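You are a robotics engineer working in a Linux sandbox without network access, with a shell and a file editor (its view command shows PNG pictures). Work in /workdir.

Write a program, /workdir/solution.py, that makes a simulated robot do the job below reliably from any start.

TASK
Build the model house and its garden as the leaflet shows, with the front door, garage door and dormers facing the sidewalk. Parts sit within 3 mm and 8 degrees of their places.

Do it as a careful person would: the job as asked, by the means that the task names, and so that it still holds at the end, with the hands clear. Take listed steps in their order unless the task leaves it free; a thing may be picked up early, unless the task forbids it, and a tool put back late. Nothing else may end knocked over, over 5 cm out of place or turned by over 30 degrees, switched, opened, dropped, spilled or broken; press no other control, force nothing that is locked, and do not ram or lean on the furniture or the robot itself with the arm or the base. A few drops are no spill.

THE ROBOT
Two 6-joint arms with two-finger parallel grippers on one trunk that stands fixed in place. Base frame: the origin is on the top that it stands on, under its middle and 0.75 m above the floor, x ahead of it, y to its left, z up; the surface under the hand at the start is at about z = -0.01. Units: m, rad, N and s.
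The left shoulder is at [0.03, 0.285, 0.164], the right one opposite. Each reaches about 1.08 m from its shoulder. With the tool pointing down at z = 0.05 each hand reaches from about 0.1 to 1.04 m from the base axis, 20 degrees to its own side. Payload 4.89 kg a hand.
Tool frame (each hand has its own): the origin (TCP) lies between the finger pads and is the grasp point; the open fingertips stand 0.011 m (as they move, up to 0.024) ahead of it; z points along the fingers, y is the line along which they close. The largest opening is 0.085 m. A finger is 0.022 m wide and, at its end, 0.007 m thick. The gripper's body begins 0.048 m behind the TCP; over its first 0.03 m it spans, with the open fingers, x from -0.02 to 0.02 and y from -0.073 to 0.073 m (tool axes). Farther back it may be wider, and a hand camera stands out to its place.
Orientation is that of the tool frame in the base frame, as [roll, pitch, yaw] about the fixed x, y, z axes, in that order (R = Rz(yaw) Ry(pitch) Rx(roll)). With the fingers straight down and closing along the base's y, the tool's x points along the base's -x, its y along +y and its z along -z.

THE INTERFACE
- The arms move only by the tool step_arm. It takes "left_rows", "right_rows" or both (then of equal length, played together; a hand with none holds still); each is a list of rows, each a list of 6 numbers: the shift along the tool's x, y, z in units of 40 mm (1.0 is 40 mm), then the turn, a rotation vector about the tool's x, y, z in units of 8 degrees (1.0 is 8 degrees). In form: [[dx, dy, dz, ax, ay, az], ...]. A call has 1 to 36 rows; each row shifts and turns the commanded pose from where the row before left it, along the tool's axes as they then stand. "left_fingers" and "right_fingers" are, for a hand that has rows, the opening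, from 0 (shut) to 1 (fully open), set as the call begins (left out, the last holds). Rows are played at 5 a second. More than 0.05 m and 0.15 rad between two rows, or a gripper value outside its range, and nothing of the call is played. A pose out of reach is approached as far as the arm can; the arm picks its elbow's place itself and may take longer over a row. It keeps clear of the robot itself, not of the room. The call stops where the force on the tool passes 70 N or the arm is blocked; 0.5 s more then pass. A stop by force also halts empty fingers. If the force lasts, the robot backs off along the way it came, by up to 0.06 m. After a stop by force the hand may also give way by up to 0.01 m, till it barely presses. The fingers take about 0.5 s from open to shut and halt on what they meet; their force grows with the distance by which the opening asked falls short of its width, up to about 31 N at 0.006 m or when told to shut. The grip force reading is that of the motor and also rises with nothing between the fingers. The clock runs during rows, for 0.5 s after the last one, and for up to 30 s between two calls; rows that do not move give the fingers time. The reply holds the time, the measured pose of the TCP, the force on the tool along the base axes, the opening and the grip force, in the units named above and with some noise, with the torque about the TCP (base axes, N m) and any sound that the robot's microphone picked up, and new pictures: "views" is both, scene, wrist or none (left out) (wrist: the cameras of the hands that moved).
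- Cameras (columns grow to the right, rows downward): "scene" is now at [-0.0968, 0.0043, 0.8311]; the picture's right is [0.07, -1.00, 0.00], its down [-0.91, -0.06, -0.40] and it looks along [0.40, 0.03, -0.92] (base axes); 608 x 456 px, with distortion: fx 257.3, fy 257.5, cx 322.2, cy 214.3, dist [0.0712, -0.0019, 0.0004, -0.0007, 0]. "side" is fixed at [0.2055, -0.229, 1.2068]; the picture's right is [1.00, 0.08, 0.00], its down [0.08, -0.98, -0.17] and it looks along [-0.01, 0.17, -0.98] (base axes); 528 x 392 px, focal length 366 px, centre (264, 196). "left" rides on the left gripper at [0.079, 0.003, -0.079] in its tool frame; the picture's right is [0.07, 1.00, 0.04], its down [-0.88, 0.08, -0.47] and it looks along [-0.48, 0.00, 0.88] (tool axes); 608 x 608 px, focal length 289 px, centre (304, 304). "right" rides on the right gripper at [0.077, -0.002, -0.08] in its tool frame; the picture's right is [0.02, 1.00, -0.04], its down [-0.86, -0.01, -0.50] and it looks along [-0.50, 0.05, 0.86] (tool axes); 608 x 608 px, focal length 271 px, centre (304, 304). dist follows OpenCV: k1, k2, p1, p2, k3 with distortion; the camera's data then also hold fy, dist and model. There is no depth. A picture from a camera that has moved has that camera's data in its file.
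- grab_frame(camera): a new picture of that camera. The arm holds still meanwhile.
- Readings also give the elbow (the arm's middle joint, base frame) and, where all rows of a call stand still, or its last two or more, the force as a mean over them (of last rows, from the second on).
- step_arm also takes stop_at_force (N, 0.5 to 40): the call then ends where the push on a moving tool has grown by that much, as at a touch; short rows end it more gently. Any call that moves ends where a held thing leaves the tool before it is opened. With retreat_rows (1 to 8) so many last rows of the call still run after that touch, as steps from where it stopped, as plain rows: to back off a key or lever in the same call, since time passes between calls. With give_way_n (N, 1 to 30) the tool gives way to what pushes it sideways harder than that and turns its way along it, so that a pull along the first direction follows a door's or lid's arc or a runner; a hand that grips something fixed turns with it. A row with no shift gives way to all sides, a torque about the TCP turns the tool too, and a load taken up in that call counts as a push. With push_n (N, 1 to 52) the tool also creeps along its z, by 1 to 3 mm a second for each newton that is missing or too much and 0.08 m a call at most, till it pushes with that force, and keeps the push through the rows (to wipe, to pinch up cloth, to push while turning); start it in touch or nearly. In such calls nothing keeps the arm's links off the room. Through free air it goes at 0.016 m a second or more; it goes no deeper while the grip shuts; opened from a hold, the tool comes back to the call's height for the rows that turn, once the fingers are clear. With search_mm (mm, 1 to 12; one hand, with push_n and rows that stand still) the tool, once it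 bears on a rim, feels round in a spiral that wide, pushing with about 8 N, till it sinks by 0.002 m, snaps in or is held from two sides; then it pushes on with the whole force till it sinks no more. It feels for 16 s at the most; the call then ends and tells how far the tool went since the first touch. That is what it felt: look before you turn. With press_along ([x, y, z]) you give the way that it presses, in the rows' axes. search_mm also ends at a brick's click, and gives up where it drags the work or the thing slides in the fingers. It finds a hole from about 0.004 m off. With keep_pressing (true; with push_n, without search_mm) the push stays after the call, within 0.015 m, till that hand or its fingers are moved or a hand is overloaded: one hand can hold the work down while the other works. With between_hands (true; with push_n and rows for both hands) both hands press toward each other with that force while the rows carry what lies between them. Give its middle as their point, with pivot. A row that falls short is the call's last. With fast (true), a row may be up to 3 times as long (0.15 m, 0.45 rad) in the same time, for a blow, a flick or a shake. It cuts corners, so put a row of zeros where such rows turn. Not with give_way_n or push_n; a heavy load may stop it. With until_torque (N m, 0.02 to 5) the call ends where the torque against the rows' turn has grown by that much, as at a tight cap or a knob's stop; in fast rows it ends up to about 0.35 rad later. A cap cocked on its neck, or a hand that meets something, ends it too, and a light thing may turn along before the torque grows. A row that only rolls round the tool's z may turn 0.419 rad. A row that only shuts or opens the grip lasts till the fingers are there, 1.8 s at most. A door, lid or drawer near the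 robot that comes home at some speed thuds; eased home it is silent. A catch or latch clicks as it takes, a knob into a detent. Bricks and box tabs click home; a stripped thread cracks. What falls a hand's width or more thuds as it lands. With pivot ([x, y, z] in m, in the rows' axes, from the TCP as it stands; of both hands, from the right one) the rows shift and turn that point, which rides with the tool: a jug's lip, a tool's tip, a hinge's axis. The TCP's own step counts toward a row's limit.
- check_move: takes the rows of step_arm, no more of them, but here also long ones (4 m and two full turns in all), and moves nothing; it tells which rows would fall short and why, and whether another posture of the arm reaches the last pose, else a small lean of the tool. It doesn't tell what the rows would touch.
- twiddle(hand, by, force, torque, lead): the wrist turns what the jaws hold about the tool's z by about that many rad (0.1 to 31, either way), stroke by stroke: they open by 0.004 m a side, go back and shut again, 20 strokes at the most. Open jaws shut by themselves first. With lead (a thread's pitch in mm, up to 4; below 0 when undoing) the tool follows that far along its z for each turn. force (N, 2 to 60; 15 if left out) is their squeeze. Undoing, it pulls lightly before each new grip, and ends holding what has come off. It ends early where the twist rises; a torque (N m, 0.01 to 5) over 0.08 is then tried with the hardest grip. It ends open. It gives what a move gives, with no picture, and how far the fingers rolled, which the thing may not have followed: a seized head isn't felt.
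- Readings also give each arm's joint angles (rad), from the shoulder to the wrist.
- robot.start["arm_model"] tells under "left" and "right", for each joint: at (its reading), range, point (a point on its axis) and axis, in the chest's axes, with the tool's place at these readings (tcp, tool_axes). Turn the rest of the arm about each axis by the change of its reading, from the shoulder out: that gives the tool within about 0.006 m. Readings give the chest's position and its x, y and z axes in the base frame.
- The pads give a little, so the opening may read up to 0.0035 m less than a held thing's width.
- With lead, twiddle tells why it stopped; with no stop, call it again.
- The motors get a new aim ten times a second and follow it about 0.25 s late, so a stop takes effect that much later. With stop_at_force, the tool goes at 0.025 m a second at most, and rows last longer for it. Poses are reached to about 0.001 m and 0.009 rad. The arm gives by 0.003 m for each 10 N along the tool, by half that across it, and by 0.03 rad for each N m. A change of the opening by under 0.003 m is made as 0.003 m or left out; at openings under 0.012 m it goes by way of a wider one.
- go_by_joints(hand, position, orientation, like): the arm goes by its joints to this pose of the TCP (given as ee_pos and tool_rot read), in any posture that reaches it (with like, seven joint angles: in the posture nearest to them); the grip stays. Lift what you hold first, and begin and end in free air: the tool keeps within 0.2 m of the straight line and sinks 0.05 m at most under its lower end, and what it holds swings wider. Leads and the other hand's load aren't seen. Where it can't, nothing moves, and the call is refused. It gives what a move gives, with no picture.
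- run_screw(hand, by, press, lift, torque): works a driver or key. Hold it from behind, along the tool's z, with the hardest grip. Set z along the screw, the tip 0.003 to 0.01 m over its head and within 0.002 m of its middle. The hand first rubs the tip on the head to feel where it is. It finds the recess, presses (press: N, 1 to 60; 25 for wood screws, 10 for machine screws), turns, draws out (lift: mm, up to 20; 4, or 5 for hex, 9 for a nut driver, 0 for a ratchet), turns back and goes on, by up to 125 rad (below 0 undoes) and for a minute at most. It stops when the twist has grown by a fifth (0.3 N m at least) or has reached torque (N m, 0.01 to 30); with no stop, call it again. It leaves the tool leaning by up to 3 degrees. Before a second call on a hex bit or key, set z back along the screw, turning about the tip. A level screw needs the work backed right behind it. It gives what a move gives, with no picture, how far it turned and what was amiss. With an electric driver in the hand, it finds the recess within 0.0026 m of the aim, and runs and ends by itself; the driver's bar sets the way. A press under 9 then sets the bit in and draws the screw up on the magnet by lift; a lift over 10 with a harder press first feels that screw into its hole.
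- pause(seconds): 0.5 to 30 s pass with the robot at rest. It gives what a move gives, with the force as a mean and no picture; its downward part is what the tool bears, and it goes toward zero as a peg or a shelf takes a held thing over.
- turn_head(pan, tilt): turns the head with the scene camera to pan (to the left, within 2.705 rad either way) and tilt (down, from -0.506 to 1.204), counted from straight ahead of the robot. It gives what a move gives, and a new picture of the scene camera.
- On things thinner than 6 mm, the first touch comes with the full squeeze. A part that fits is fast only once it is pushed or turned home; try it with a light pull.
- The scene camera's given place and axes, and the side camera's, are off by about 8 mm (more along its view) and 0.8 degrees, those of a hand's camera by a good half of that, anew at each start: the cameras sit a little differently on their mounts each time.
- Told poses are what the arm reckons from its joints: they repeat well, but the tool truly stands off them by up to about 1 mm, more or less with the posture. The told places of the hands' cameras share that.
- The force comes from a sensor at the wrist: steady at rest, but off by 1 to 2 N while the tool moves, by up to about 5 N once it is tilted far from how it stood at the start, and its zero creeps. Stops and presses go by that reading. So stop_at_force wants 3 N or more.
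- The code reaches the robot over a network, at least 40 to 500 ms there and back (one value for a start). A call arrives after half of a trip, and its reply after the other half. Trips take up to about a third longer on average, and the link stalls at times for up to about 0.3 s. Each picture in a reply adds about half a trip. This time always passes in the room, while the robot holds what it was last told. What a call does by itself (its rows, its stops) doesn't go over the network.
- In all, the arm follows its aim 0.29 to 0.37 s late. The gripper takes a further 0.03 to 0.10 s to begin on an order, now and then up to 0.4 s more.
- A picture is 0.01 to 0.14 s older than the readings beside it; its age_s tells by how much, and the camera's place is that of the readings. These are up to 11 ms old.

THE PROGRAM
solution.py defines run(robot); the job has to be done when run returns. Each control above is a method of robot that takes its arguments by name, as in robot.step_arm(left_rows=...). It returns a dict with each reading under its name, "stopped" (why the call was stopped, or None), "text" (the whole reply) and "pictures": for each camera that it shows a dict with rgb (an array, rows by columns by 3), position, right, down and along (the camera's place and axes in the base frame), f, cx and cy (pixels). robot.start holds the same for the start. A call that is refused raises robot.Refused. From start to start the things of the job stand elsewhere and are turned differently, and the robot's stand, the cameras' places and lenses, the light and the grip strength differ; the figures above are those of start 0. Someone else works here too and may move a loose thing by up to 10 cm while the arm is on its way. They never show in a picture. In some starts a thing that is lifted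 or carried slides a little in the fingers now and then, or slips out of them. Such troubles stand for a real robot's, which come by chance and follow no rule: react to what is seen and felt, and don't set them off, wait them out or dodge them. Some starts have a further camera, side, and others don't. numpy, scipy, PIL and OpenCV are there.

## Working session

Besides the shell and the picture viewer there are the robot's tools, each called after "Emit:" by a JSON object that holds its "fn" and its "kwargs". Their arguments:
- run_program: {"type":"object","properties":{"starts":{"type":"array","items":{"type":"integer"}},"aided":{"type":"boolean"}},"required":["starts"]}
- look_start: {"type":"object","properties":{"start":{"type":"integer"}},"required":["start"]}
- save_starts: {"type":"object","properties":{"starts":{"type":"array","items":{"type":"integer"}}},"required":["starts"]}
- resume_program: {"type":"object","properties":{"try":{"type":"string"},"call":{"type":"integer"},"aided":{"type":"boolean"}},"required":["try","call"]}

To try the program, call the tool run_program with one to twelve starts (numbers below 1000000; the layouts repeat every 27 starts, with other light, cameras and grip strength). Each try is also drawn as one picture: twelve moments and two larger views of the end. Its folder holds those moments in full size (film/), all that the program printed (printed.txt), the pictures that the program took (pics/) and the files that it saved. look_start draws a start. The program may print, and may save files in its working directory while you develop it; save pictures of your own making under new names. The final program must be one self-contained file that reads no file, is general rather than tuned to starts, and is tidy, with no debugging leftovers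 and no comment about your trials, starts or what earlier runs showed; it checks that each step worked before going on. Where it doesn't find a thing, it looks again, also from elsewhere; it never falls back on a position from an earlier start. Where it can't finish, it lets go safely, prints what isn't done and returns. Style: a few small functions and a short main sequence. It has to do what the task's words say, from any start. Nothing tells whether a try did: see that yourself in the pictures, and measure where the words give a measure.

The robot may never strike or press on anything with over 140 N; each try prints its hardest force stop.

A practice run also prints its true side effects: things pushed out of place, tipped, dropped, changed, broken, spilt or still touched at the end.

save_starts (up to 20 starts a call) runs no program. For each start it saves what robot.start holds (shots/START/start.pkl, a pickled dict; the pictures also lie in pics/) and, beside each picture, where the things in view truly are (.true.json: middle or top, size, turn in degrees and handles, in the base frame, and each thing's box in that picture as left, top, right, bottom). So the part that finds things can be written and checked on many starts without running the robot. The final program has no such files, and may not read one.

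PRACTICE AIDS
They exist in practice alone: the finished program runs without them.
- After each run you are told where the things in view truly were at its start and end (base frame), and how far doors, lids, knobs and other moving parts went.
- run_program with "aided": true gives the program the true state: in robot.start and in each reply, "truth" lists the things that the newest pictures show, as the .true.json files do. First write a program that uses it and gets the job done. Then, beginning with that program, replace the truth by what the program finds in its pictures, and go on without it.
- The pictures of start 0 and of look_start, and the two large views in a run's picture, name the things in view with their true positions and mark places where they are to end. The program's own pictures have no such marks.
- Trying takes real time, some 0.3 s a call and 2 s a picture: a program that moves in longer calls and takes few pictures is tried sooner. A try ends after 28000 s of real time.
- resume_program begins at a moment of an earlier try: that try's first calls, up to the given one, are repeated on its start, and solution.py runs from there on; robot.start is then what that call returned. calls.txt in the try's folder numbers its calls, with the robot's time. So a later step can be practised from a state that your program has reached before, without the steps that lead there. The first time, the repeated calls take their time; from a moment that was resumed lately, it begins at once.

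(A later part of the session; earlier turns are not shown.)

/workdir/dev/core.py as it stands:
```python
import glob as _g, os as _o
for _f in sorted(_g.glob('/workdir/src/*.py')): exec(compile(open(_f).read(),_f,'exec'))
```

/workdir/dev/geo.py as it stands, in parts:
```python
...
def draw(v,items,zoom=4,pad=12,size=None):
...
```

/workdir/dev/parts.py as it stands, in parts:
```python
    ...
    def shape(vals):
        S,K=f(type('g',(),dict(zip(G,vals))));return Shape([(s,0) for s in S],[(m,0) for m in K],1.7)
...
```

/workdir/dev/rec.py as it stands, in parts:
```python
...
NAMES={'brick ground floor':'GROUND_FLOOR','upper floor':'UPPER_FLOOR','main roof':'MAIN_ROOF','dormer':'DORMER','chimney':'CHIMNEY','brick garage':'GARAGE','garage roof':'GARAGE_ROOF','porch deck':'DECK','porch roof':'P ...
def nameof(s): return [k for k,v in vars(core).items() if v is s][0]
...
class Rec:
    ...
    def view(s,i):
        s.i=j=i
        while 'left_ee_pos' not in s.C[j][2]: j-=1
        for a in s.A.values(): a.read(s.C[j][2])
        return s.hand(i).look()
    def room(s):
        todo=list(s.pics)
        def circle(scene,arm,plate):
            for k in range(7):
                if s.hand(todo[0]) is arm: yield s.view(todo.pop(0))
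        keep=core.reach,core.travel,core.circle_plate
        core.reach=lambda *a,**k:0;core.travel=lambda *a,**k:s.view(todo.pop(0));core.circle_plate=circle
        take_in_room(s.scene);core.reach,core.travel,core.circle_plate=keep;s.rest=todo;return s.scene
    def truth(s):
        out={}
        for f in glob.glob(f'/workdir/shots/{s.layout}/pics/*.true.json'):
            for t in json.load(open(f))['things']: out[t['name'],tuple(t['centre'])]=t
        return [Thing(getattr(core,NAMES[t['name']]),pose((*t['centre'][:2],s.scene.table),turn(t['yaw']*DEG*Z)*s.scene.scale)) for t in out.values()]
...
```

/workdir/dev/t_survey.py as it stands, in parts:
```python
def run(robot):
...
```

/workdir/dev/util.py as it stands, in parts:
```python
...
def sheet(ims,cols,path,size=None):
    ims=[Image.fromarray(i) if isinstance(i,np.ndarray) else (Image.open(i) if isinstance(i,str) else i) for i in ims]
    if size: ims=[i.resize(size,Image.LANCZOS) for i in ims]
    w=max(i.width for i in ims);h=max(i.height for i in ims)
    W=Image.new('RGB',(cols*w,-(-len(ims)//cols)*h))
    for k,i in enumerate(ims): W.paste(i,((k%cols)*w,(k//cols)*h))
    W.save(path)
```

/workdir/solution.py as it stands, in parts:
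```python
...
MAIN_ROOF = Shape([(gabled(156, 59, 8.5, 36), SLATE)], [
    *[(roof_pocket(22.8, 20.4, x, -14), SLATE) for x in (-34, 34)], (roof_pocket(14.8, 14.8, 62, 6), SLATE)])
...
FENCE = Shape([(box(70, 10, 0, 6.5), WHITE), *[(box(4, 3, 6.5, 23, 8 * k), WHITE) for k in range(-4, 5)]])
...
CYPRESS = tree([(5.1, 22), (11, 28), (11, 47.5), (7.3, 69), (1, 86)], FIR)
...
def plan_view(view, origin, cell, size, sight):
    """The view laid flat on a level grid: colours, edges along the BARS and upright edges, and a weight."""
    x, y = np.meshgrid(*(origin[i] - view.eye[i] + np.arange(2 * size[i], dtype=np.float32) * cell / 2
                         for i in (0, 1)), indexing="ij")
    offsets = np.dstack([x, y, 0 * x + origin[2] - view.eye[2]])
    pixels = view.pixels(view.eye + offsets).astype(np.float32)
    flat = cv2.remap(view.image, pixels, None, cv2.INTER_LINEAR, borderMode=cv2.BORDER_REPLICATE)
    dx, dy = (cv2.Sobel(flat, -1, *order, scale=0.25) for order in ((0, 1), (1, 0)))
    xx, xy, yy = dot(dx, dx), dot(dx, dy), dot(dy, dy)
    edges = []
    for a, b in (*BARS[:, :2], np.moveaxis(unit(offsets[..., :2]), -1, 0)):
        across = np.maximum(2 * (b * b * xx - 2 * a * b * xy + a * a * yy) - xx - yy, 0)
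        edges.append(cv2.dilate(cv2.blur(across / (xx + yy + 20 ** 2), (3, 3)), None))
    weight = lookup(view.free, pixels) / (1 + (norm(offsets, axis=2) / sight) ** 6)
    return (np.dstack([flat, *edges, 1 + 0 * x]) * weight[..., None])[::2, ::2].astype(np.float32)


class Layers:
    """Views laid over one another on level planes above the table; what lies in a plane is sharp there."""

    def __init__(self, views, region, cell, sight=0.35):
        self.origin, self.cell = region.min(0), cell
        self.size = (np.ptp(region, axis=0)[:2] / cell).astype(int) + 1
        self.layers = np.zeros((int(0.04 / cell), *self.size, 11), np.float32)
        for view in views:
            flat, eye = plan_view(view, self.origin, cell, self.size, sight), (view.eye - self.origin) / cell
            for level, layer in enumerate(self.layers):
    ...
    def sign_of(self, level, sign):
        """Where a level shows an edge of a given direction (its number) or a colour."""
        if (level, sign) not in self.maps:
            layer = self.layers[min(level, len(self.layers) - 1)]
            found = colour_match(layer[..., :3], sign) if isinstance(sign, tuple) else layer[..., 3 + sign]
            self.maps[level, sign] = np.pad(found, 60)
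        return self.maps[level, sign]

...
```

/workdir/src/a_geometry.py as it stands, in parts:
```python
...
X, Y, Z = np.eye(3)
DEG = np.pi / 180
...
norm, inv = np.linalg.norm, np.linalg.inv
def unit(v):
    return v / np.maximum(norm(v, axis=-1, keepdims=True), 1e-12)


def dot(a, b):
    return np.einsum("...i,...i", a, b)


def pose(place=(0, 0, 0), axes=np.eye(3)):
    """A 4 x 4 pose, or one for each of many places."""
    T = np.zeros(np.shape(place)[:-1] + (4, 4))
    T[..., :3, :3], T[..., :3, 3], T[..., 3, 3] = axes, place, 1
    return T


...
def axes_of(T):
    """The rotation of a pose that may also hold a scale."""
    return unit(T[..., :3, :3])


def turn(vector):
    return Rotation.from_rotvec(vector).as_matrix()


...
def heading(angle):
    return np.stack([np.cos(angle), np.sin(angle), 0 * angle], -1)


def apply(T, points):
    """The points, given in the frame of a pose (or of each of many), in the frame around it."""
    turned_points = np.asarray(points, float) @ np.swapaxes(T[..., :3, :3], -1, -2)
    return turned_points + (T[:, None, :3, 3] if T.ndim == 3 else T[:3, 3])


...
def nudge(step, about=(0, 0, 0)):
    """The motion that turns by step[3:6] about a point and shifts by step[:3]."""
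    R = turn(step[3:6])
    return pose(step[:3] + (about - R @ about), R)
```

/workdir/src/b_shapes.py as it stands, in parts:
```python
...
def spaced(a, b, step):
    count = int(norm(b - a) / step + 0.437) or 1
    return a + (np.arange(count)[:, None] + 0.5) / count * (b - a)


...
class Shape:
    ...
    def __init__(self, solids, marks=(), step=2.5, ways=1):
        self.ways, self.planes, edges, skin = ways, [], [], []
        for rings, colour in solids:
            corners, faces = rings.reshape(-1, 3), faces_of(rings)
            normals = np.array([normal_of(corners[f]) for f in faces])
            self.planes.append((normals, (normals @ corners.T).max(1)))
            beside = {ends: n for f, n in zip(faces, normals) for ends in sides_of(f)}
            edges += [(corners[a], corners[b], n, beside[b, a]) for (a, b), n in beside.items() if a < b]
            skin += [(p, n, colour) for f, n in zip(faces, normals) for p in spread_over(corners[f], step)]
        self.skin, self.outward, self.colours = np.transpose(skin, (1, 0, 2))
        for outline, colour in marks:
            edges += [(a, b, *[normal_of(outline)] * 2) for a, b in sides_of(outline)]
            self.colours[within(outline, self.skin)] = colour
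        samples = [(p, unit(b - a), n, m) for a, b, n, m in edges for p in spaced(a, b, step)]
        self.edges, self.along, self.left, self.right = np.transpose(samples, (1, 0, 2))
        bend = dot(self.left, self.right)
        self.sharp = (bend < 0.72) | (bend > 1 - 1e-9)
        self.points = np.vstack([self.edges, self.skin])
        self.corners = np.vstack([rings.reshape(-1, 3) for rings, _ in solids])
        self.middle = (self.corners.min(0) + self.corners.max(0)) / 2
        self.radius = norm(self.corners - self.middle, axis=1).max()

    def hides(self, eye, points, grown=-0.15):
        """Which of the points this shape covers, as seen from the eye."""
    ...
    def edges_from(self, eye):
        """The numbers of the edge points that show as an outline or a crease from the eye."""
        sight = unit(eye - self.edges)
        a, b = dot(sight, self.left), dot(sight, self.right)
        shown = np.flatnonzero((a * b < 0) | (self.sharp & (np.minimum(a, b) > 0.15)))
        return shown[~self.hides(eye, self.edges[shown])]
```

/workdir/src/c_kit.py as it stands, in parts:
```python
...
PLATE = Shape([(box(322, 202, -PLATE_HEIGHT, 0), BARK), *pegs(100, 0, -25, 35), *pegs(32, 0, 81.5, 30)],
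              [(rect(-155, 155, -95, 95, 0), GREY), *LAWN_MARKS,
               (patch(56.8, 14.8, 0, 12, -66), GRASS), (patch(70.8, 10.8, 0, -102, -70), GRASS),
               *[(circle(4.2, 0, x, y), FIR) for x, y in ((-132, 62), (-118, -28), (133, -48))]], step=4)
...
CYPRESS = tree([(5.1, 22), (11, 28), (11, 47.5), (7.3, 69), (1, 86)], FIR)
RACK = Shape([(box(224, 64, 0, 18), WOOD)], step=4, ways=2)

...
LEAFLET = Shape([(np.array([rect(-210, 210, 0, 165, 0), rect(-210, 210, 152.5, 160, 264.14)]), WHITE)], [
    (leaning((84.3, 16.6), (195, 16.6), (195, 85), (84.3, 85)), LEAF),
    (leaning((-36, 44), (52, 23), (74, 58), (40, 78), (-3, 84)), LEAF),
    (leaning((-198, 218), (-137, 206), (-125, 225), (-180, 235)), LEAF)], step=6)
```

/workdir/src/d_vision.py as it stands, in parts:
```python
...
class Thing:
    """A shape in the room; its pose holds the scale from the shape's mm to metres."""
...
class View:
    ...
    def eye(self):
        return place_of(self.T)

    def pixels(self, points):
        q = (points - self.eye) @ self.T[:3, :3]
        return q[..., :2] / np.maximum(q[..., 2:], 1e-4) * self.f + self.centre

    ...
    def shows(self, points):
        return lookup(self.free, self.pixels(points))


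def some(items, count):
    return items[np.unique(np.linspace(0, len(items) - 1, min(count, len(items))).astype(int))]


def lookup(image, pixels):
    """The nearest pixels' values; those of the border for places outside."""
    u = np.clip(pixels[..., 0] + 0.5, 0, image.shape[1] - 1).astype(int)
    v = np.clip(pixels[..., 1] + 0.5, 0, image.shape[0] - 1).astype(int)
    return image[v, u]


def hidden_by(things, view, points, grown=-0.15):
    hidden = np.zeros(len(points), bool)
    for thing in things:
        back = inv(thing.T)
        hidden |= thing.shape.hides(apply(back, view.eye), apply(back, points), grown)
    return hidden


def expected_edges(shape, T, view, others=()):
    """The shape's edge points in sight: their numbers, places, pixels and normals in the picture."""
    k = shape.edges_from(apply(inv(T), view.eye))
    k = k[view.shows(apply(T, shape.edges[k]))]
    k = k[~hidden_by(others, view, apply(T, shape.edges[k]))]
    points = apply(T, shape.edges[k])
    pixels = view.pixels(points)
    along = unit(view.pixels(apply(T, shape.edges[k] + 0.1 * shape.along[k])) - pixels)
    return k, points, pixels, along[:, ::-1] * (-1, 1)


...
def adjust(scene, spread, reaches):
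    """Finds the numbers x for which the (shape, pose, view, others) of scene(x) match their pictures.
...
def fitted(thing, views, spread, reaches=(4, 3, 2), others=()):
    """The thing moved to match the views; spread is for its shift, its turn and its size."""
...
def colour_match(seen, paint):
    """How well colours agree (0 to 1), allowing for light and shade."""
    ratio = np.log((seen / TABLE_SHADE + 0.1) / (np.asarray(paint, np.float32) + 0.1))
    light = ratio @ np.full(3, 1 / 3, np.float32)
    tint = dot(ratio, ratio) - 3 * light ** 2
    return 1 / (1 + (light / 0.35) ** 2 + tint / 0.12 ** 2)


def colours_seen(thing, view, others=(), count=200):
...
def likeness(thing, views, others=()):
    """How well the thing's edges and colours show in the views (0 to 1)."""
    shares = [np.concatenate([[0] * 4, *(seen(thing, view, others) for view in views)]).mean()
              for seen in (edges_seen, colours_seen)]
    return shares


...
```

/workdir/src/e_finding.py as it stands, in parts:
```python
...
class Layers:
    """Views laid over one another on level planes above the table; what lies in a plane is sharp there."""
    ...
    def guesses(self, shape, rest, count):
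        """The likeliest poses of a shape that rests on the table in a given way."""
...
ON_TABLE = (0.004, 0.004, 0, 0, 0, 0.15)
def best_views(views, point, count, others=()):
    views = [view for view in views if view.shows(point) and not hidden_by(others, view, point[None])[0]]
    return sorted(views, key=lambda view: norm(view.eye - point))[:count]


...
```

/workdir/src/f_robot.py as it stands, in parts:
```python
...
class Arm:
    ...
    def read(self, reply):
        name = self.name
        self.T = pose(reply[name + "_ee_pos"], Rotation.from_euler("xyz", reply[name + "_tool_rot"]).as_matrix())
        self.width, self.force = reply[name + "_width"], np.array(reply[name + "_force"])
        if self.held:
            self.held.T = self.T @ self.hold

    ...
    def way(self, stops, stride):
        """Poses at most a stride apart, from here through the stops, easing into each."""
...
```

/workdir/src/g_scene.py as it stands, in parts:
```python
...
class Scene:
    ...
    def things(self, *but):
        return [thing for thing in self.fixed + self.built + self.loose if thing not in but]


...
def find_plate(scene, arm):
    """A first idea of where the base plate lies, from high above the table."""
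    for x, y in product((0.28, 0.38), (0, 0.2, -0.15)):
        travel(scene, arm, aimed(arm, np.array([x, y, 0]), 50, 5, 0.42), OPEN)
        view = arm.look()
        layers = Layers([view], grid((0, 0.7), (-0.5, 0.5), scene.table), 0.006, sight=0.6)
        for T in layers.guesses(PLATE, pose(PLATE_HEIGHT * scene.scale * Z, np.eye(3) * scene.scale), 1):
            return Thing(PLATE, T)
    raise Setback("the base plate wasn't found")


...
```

View /workdir/view/a.png

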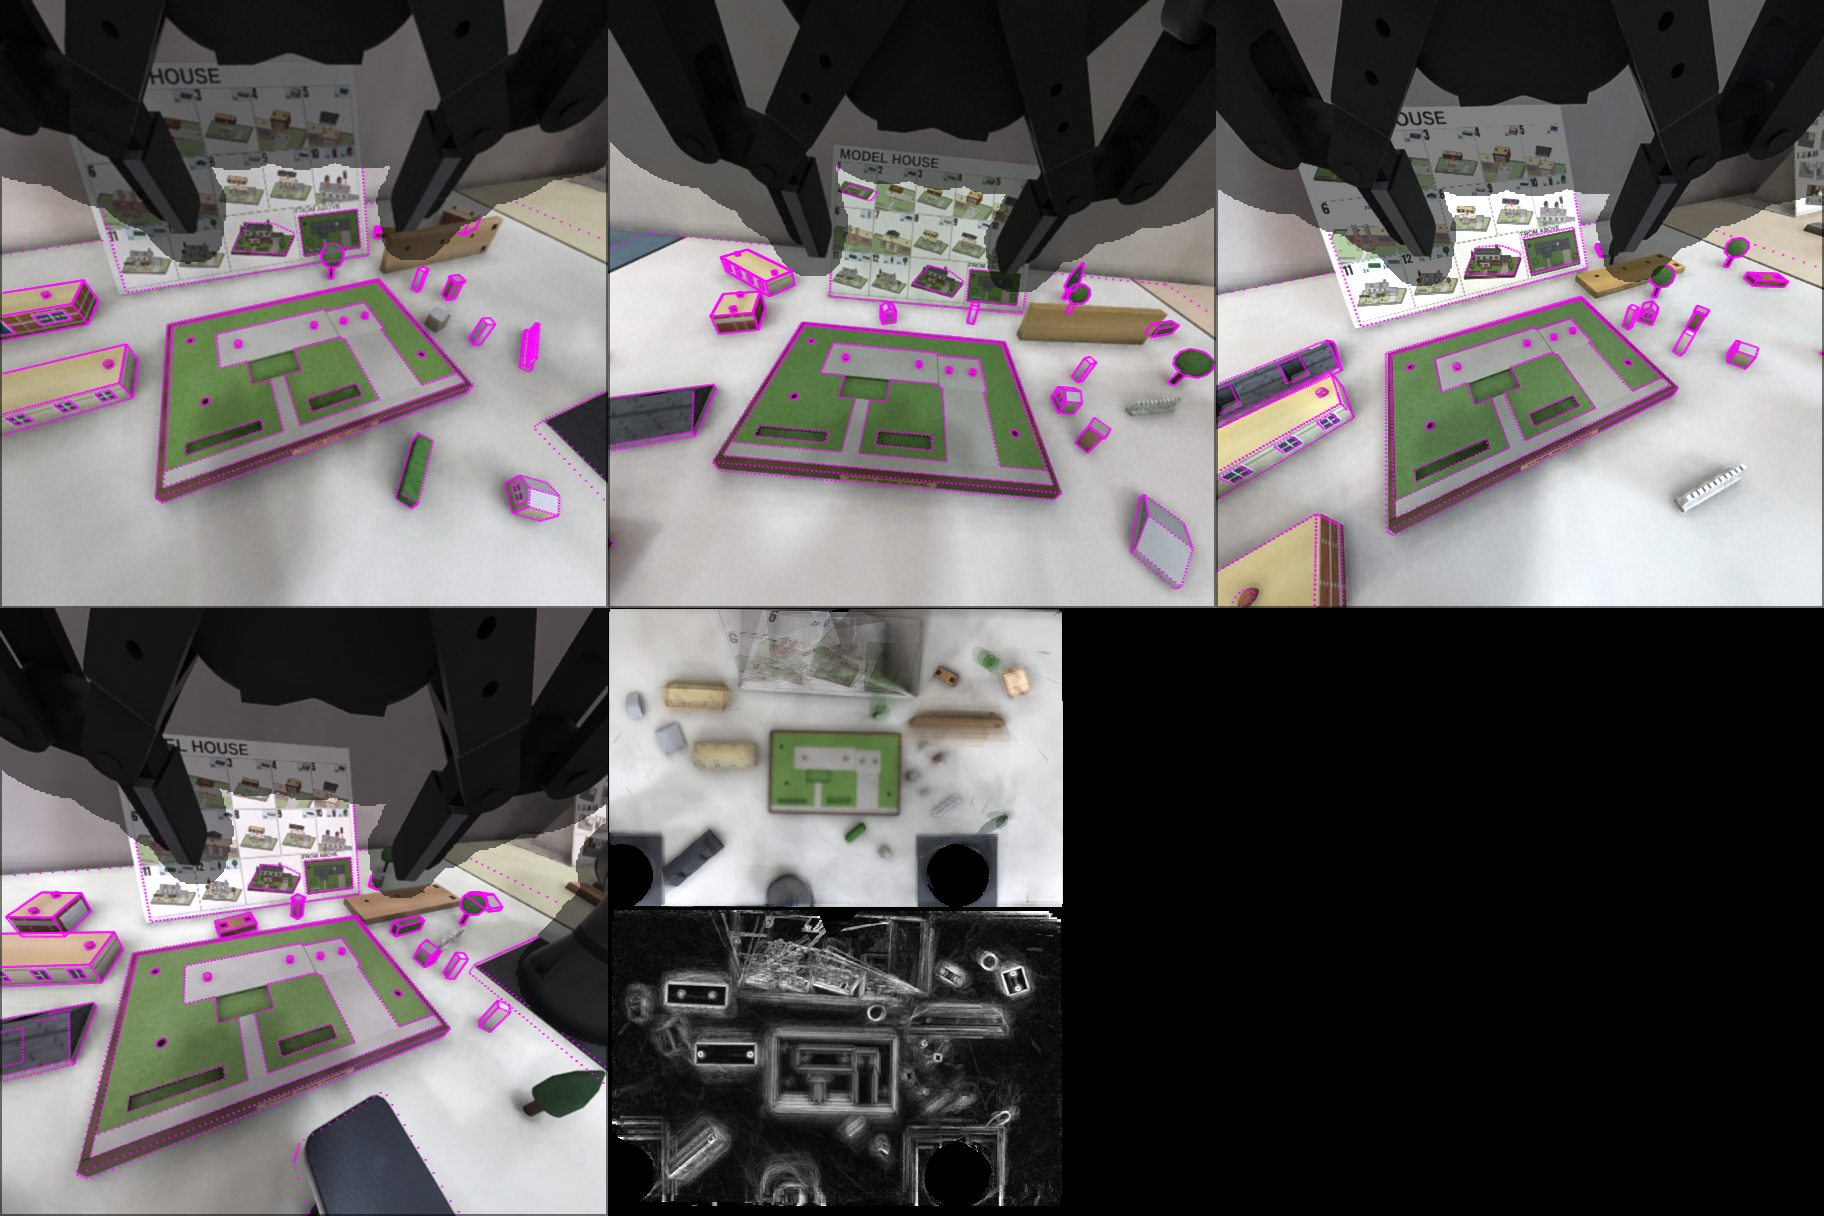

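```bash
cd /workdir && python3 - <<'E'
s=open('/workdir/src/d_vision.py').read()
s=s.replace('''def expected_edges(''','''def without(view, things):
    """The view with the things blanked out."""
    free = view.free.astype(np.uint8)
    for thing in things:
        for points in thing.shape.solids:
            points = apply(thing.T, points)
            points = points[(points - view.eye) @ view.T[:3, 2] > 0.01]
            if len(points):
                cv2.fillConvexPoly(free, cv2.convexHull(view.pixels(points).astype(np.int32)), 0)
    return replace(view, free=cv2.erode(free, None, iterations=3) > 0)


def expected_edges(''')
open('/workdir/src/d_vision.py','w').write(s)
s=open('/workdir/src/b_shapes.py').read()
s=s.replace("self.ways, self.planes, edges, skin = ways, [], [], []","self.ways, self.solids, self.planes, edges, skin = ways, [], [], [], []")
s=s.replace('''            skin += [(p''','''            self.solids.append(np.vstack([corners, *(spaced(corners[a], corners[b], 10) for a, b in beside if a < b)]))
            skin += [(p''')
open('/workdir/src/b_shapes.py','w').write(s)
E
cd dev; cat > q.py <<'E'
from rec import *
ims=[]
for run in('008_start5','008_start8','008_start1','008_start26'):
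    r=Rec(run);sc=r.room();V=sc.views+[r.view(i) for i in r.rest];TT=r.truth()
    L=Layers([without(v,sc.things()) for v in V],sc.top-.015*Z,.0025)
    rest=pose(32*Z,turn(90*DEG*X)) if run[-2:] in('t5','t8') else np.eye(4)
    th=Thing(RACK,L.guesses(RACK,pose(axes=np.eye(3)*sc.scale)@rest,1)[0]);W=best_views(V,th.middle,8,sc.things())
    f=lambda x:nudge(x,th.middle)@th.T@pose(axes=np.diag(1+x[6:]))
    x=adjust(lambda x:[(RACK,f(x),v,sc.things()) for v in W],np.array([.01,.01,.005,0,0,.1,.05,.1,.2]),(10,8,6,4,3,2,2))
    print(run,'rack',(1+x[6:])*(224,64,18),(1+x[6:])*(224,64,18)*sc.scale*1e3,apply(f(x),RACK.corners)[:,2].min()-sc.table)
    for s in(CYPRESS,FENCE):
        out=[]
        for T in L.guesses(s,pose(axes=np.eye(3)*sc.scale),8):
            th=Thing(s,T);W=best_views(V,th.middle,5,sc.things())
            if W: th=fitted(th,W,ON_TABLE);out.append((likeness(th,W,sc.things()),th,W))
        print(nameof(s),np.round([o[0] for o in out],2).tolist())
    _,th,W=max(out,key=lambda o:o[0][0])
    th=[t for t in TT if t.shape is MAIN_ROOF][0];W=best_views(V,th.middle,8,sc.things());th=fitted(th,W,ON_TABLE)
    W=sorted(W,key=lambda v:norm(apply(inv(th.T),v.eye)-(0,-100,150)))
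    ims+=[draw(W[0],[(th.shape,th.T)],size=700)]
sheet(ims,2,'../view/a.png')
E
python3 q.py
```

```text
008_start5 rack [229.297  69.968  14.664] [228.715  69.79   14.627] 4.851183157520908e-05
CYPRESS [[0.31, 0.43], [0.23, 0.41], [0.28, 0.11], [0.28, 0.14]]
FENCE [[0.61, 0.7], [0.28, 0.58], [0.28, 0.64], [0.26, 0.56], [0.27, 0.71], [0.29, 0.7], [0.26, 0.71], [0.26, 0.74]]
008_start8 rack [229.407  69.303  15.422] [233.595  70.569  15.703] 0.0005124125148371871
CYPRESS [[0.84, 0.66]]
FENCE [[0.23, 0.68], [0.26, 0.71], [0.24, 0.5], [0.21, 0.46], [0.21, 0.34], [0.21, 0.45], [0.21, 0.42], [0.22, 0.66]]
008_start1 rack [229.271  68.725   1.17 ] [225.82   67.691   1.153] 0.014537973251770323
CYPRESS [[0.83, 0.63]]
FENCE [[0.27, 0.61], [0.44, 0.67], [0.19, 0.59], [0.29, 0.52], [0.16, 0.63], [0.25, 0.64], [0.16, 0.62], [0.24, 0.41]]
008_start26 rack [224.953  69.457  14.838] [241.494  74.564  15.929] 0.0007934768073515047
CYPRESS [[0.22, 0.36], [0.29, 0.16], [0.17, 0.1], [0.18, 0.12], [0.11, 0.15], [0.22, 0.15], [0.21, 0.12], [0.18, 0.17]]
FENCE [[0.29, 0.48], [0.27, 0.47], [0.28, 0.48], [0.29, 0.48], [0.26, 0.45], [0.25, 0.47], [0.25, 0.38], [0.25, 0.72]]
```

View /workdir/view/a.png

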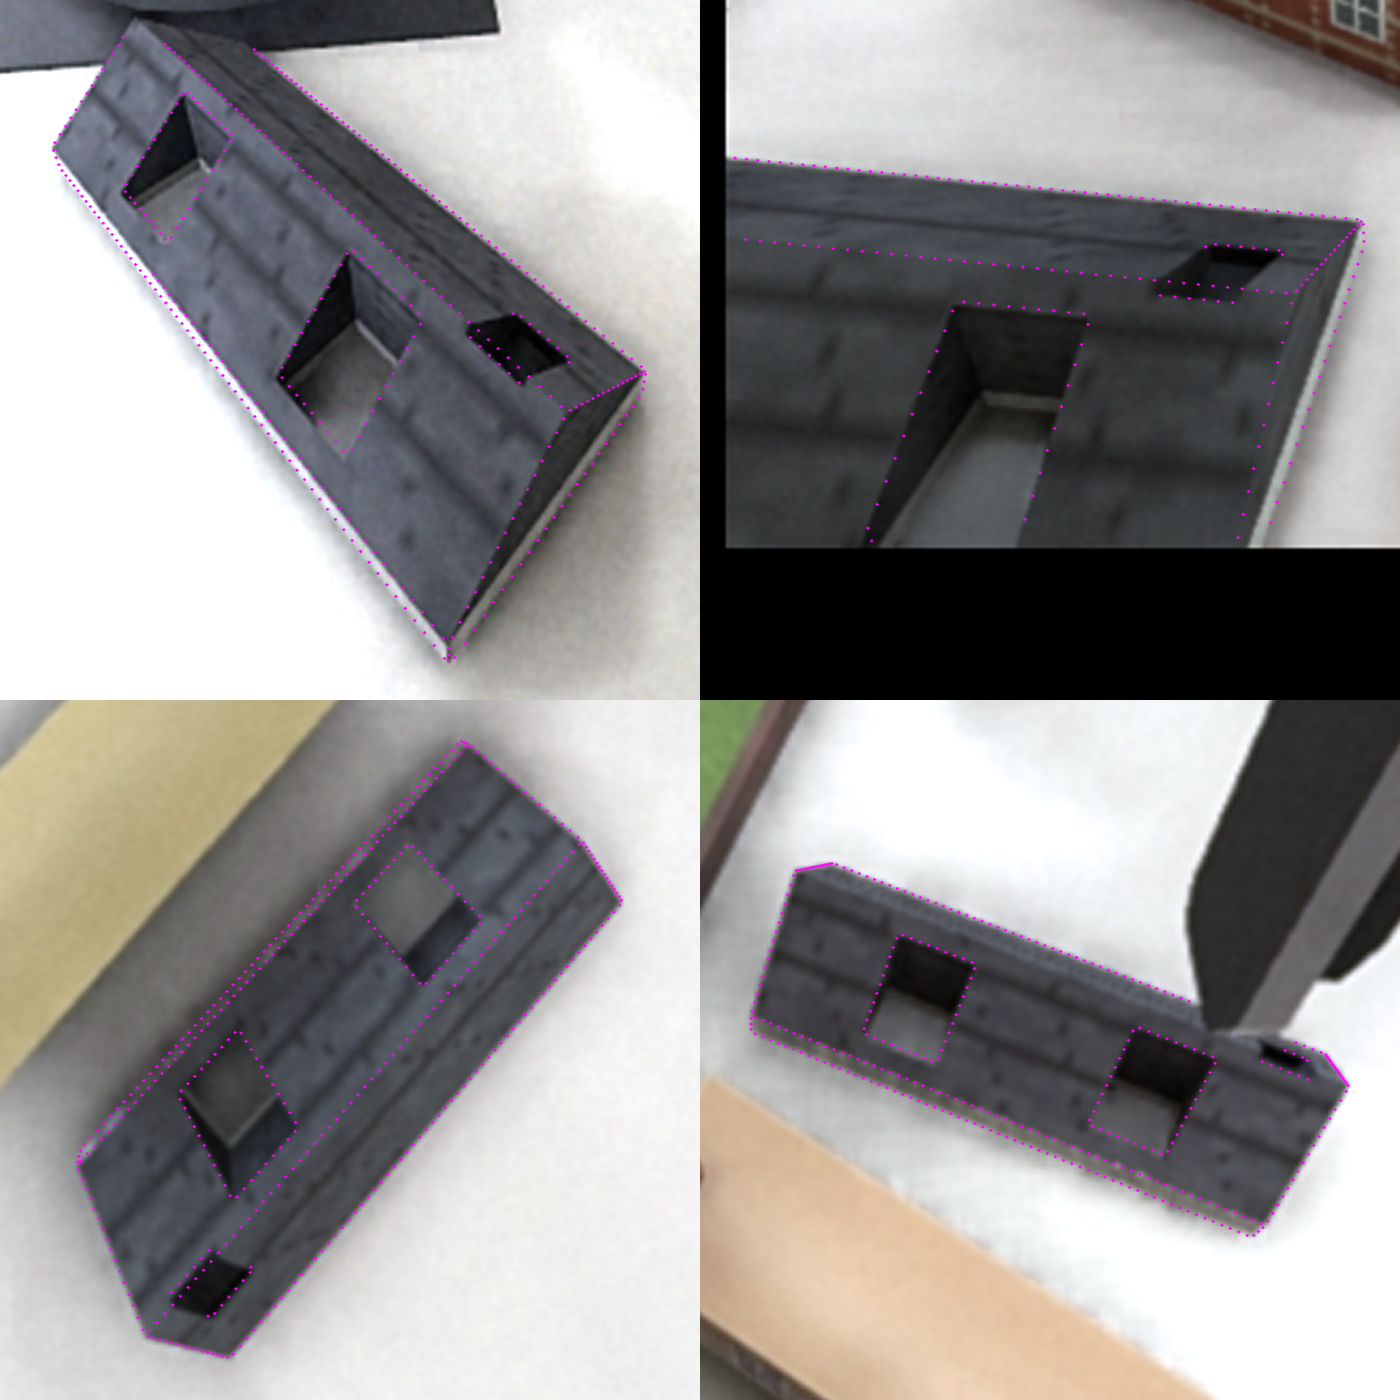

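```bash
cd /workdir
sed -i 's/box(224, 64, 0, 18)/box(229.5, 69.5, 0, 15)/' src/c_kit.py && cat > src/e_finding.py <<'E'


# ------------------------------------------------------- finding things in views

BARS = heading(np.arange(6) * 30 * DEG).astype(np.float32)
ON_TABLE = (0.004, 0.004, 0, 0, 0, 0.15)
FOUND = 0.5


def plan_view(view, origin, cell, size, sight):
    """The view laid flat on a level grid: colours, edges along the BARS and upright edges, and a weight."""
    x, y = np.meshgrid(*(np.float32(origin[i] - view.eye[i] + np.arange(2 * size[i]) * cell / 2) for i in (0, 1)),
                       indexing="ij")
    offsets = np.dstack([x, y, np.full_like(x, origin[2] - view.eye[2])])
    pixels = view.pixels(view.eye + offsets).astype(np.float32)
    flat = cv2.remap(view.image, pixels, None, cv2.INTER_LINEAR, borderMode=cv2.BORDER_REPLICATE)
    dx, dy = (cv2.Sobel(flat, -1, *order, scale=0.25) for order in ((0, 1), (1, 0)))
    xx, xy, yy = dot(dx, dx), dot(dx, dy), dot(dy, dy)
    signs = [flat]
    for a, b in (*BARS[:, :2], np.moveaxis(unit(offsets[..., :2]), -1, 0)):
        across = np.maximum(2 * (b * b * xx - 2 * a * b * xy + a * a * yy) - xx - yy, 0)
        signs.append(cv2.dilate(cv2.blur(across / (xx + yy + 20 ** 2), (3, 3)), None))
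    weight = lookup(view.free, pixels[::2, ::2]) / (1 + (norm(offsets[::2, ::2], axis=2) / sight) ** 6)
    return np.dstack([sign[::2, ::2] for sign in (*signs, np.ones_like(x))]) * weight[..., None]


def telling_points(shape, rest):
    """Some of the edge and skin points that show in most views from above."""
    eyes = apply(inv(rest), [Z, *(Z + 0.5 * heading(np.arange(5) * 72 * DEG))])
    edges = np.sort(np.concatenate([shape.edges_from(eye) for eye in eyes]))
    shown = sum(~shape.hides(eye, shape.skin) & (shape.outward @ unit(eyes[0]) > 0.1) for eye in eyes)
    return some(edges, 71), some(np.flatnonzero(shown > 2), 31)


class Layers:
    """Views laid over one another on level planes above the table; what lies in a plane is sharp there."""

    def __init__(self, views, region, cell=0.0025, sight=0.35):
        self.origin, self.cell, self.maps = region.min(0), cell, {}
        self.size = (np.ptp(region, axis=0)[:2] / cell).astype(int) + 1
        self.layers = np.zeros((int(0.04 / cell), *self.size, 11), np.float32)
        for view in views:
            flat, eye = plan_view(view, self.origin, cell, self.size, sight), (view.eye - self.origin) / cell
            for level, layer in enumerate(self.layers):
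                grow = eye[2] / (eye[2] - 2 * level)
                warp = np.c_[np.eye(2) * grow, eye[1::-1] * (1 - grow)]
                layer += cv2.warpAffine(flat, warp, self.size[::-1], flags=cv2.WARP_INVERSE_MAP)
        self.layers /= self.layers[..., 10:] + 0.02

    def sign_of(self, level, sign):
        """Where a level shows an edge of a given direction (its number) or a colour."""
        if (level, sign) not in self.maps:
            layer = self.layers[min(level, len(self.layers) - 1)]
            found = colour_match(layer[..., :3], sign) if isinstance(sign, tuple) else layer[..., 3 + sign]
            self.maps[level, sign] = np.pad(found, 60)
        return self.maps[level, sign]

    def share(self, points, signs):
        cells = np.rint(points / self.cell / (1, 1, 2)).astype(int)
        return sum(self.sign_of(level, sign)[60 + i:, 60 + j:][:self.size[0], :self.size[1]]
                   for (i, j, level), sign in zip(cells, signs)) / len(cells)

    def agreement(self, shape, T, edges, skin):
        directions = abs(shape.along[edges] @ axes_of(T).T @ np.vstack([BARS, Z]).T).argmax(1)
        return (self.share(apply(T, shape.edges[edges]), directions)
                * self.share(apply(T, shape.skin[skin]), map(tuple, shape.colours[skin])))

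    def guesses(self, shape, rest, count):
        """The likeliest places of a shape that rests on the table in a given way."""
        points = telling_points(shape, rest)
        steps = int(min(12 + 0.005 * shape.radius / self.cell, 150) / shape.ways) + 1
        poses = [nudge(np.r_[0 * Z, angle * Z]) @ rest for angle in np.arange(steps) * 360 * DEG / shape.ways / steps]
        scores = np.array([self.agreement(shape, T, *points) for T in poses])
        best = scores.max(0)
        peaks = np.argwhere((best == ndimage.maximum_filter(best, 9)) & (best > 0.55 * best.max()))
        self.maps.clear()
        return [Thing(shape, pose(self.origin + self.cell * np.array([i, j, 0])) @ poses[scores[:, i, j].argmax()])
                for i, j in sorted(peaks, key=lambda peak: -best[tuple(peak)])[:count]]


def best_views(views, point, count, others=()):
    views = [view for view in views if view.shows(point) and not hidden_by(others, view, point[None])[0]]
    return sorted(views, key=lambda view: norm(view.eye - point))[:count]


def checked(guess, views, others, tries):
    """The guess fitted to the views from several starts close by, and how well it then shows."""
    views, chance, best = best_views(views, guess.middle, 5, others), np.random.default_rng(0), (0, guess)
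    for count in range(tries if views else 0):
        jolt = nudge(chance.uniform(-1, 1, 6) * ON_TABLE * (count > 0), guess.middle)
        thing = fitted(replace(guess, T=jolt @ best[1].T), views, ON_TABLE, others=others)
        best = max(best, (likeness(thing, views, others), thing), key=lambda pair: pair[0])
    return best


def overlap(a, b):
    points = apply(inv(b.T) @ a.T, some(a.shape.points, 300))
    return any(((points @ normals.T - offsets).max(1) < 1).mean() > 0.03 for normals, offsets in b.shape.planes)


def find_leaflet(views, table):
    """Searches the strip behind the plate for the leaflet, whose size is its own."""
    views = best_views(views, apply(table, (70, 240, 70)), 6)
    tries = [Thing(LEAFLET, table @ pose((x, y, 0), np.eye(3) * size))
             for x in range(-80, 81, 8) for y in (180, 200, 220) for size in (0.92, 0.97, 1.02, 1.07)]
    leaflet = max(tries, key=lambda thing: np.concatenate([colours_seen(thing, view, count=500) for view in views]).mean())
    return fitted(leaflet, views, (0.01, 0.01, 0.002, 0, 0, 0.05, 0.04), (14, 10, 7, 5, 3, 2))
E
python3 - <<'E'
s=open('/workdir/src/g_scene.py').read()
s=s.replace("for T in layers.guesses(PLATE","for plate in layers.guesses(PLATE").replace("return Thing(PLATE, T)","return plate")
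open('/workdir/src/g_scene.py','w').write(s)
s=open('/workdir/src/d_vision.py').read()
s=s.replace('''    shares = [np.conc''','''    edges, colours = [np.conc''').replace('''              for seen in (edges_seen, colours_seen)]
    return shares''','''                      for seen in (edges_seen, colours_seen)]
    return edges * min(1, colours / 0.5)''')
open('/workdir/src/d_vision.py','w').write(s)
E
cd dev; cat > q.py <<'E'
from rec import *
KINDS=[getattr(core,n) for n in NAMES.values()]
out={};ims=[]
for run in('008_start5','008_start8','008_start1','008_start26'):
    r=Rec(run);sc=r.room();V=sc.views+[r.view(i) for i in r.rest];TT=r.truth()
    t=time.time();L=Layers([without(v,sc.things()) for v in V],sc.top-.015*Z);t1=time.time()
    for k,(s,rest) in enumerate([(s,np.eye(4)) for s in KINDS+[RACK]]+[(RACK,pose(35*Z,turn(90*DEG*X)))]):
        o=[];B=[]
        for g in L.guesses(s,pose(axes=np.eye(3)*sc.scale)@rest,6):
            e,th=checked(g,V,sc.things(),12 if s is FENCE else 1);B.append((e,th))
            n=min(TT,key=lambda t:norm((t.middle-th.middle)[:2]));d=norm((n.middle-th.middle)[:2])
            o.append('%s%02d'%('*' if n.shape is s and d<.003 else '',e*100))
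        out.setdefault((k,nameof(s)),[]).append(' '.join(o).ljust(22))
        if s is FENCE:
            th=max(B,key=lambda b:b[0])[1];ims+=[draw(v,[(s,th.T)],size=400) for v in best_views(V,th.middle,4)]
    print(t1-t,time.time()-t1)
for k,v in out.items(): print(k[1].ljust(13),'|'.join(v))
sheet(ims,4,'../view/a.png')
E
python3 q.py
```

```text
3.461888313293457 9.330732583999634
5.0127034187316895 9.978187799453735
3.233898639678955 9.137799501419067
2.4171195030212402 7.828746795654297
GROUND_FLOOR  *80 32                |*79 32                |*79 23                |*85                   
UPPER_FLOOR   *81 33                |*74 32                |*74 30                |*71 37                
MAIN_ROOF     *82                   |*79                   |*67                   |*80                   
DORMER        *77 *63 39 36 31 19   |*71 *68 23 28 18 23   |*62 *68 25 24 20 24   |*74 *76 20 20 26 16   
CHIMNEY       *73 34 17 16 20 23    |*76 35 32 24 26 31    |*77 20 29 18 26       |*74 14 13 28 19 20    
GARAGE        *83 47 43 37 35 32    |*78 47 44             |*66 35 41 40 25 24    |*77 41 41 29 29 29    
GARAGE_ROOF   *71                   |*69                   |*71                   |*67 20                
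DECK          *85                   |*86                   |*79                   |*76                   
PORCH_ROOF    *71 30 38 38 27 25    |*61 30 32 20 31 24    |*65 43 30 20 23 22    |*66 21 32 29 28 24    
COLUMN        *60 *68 37 35 35 28   |*65 *59 21 07 26 39   |*69 *61 29 31 33 31   |*70 *71 18            
ROUND_TREE    *85 *92               |*93 *89               |*78 *75               |*88 *87               
CYPRESS       *83                   |*84                   |*83                   |*83                   
HEDGE         *81                   |*87                   |*82                   |*74                   
FENCE         61 38 31 32 29 29     |25 27 23 17 18 18     |53 27 20 29 24 22     |28 28 27 28 25 23     
RACK          12 15 10 12 12 10     |08 09 07 10 15 14     |74                    |62 48                 
RACK          80 61                 |85 57 60              |13 06 09 10 10 07     |14 08 10 11 05 07     
```

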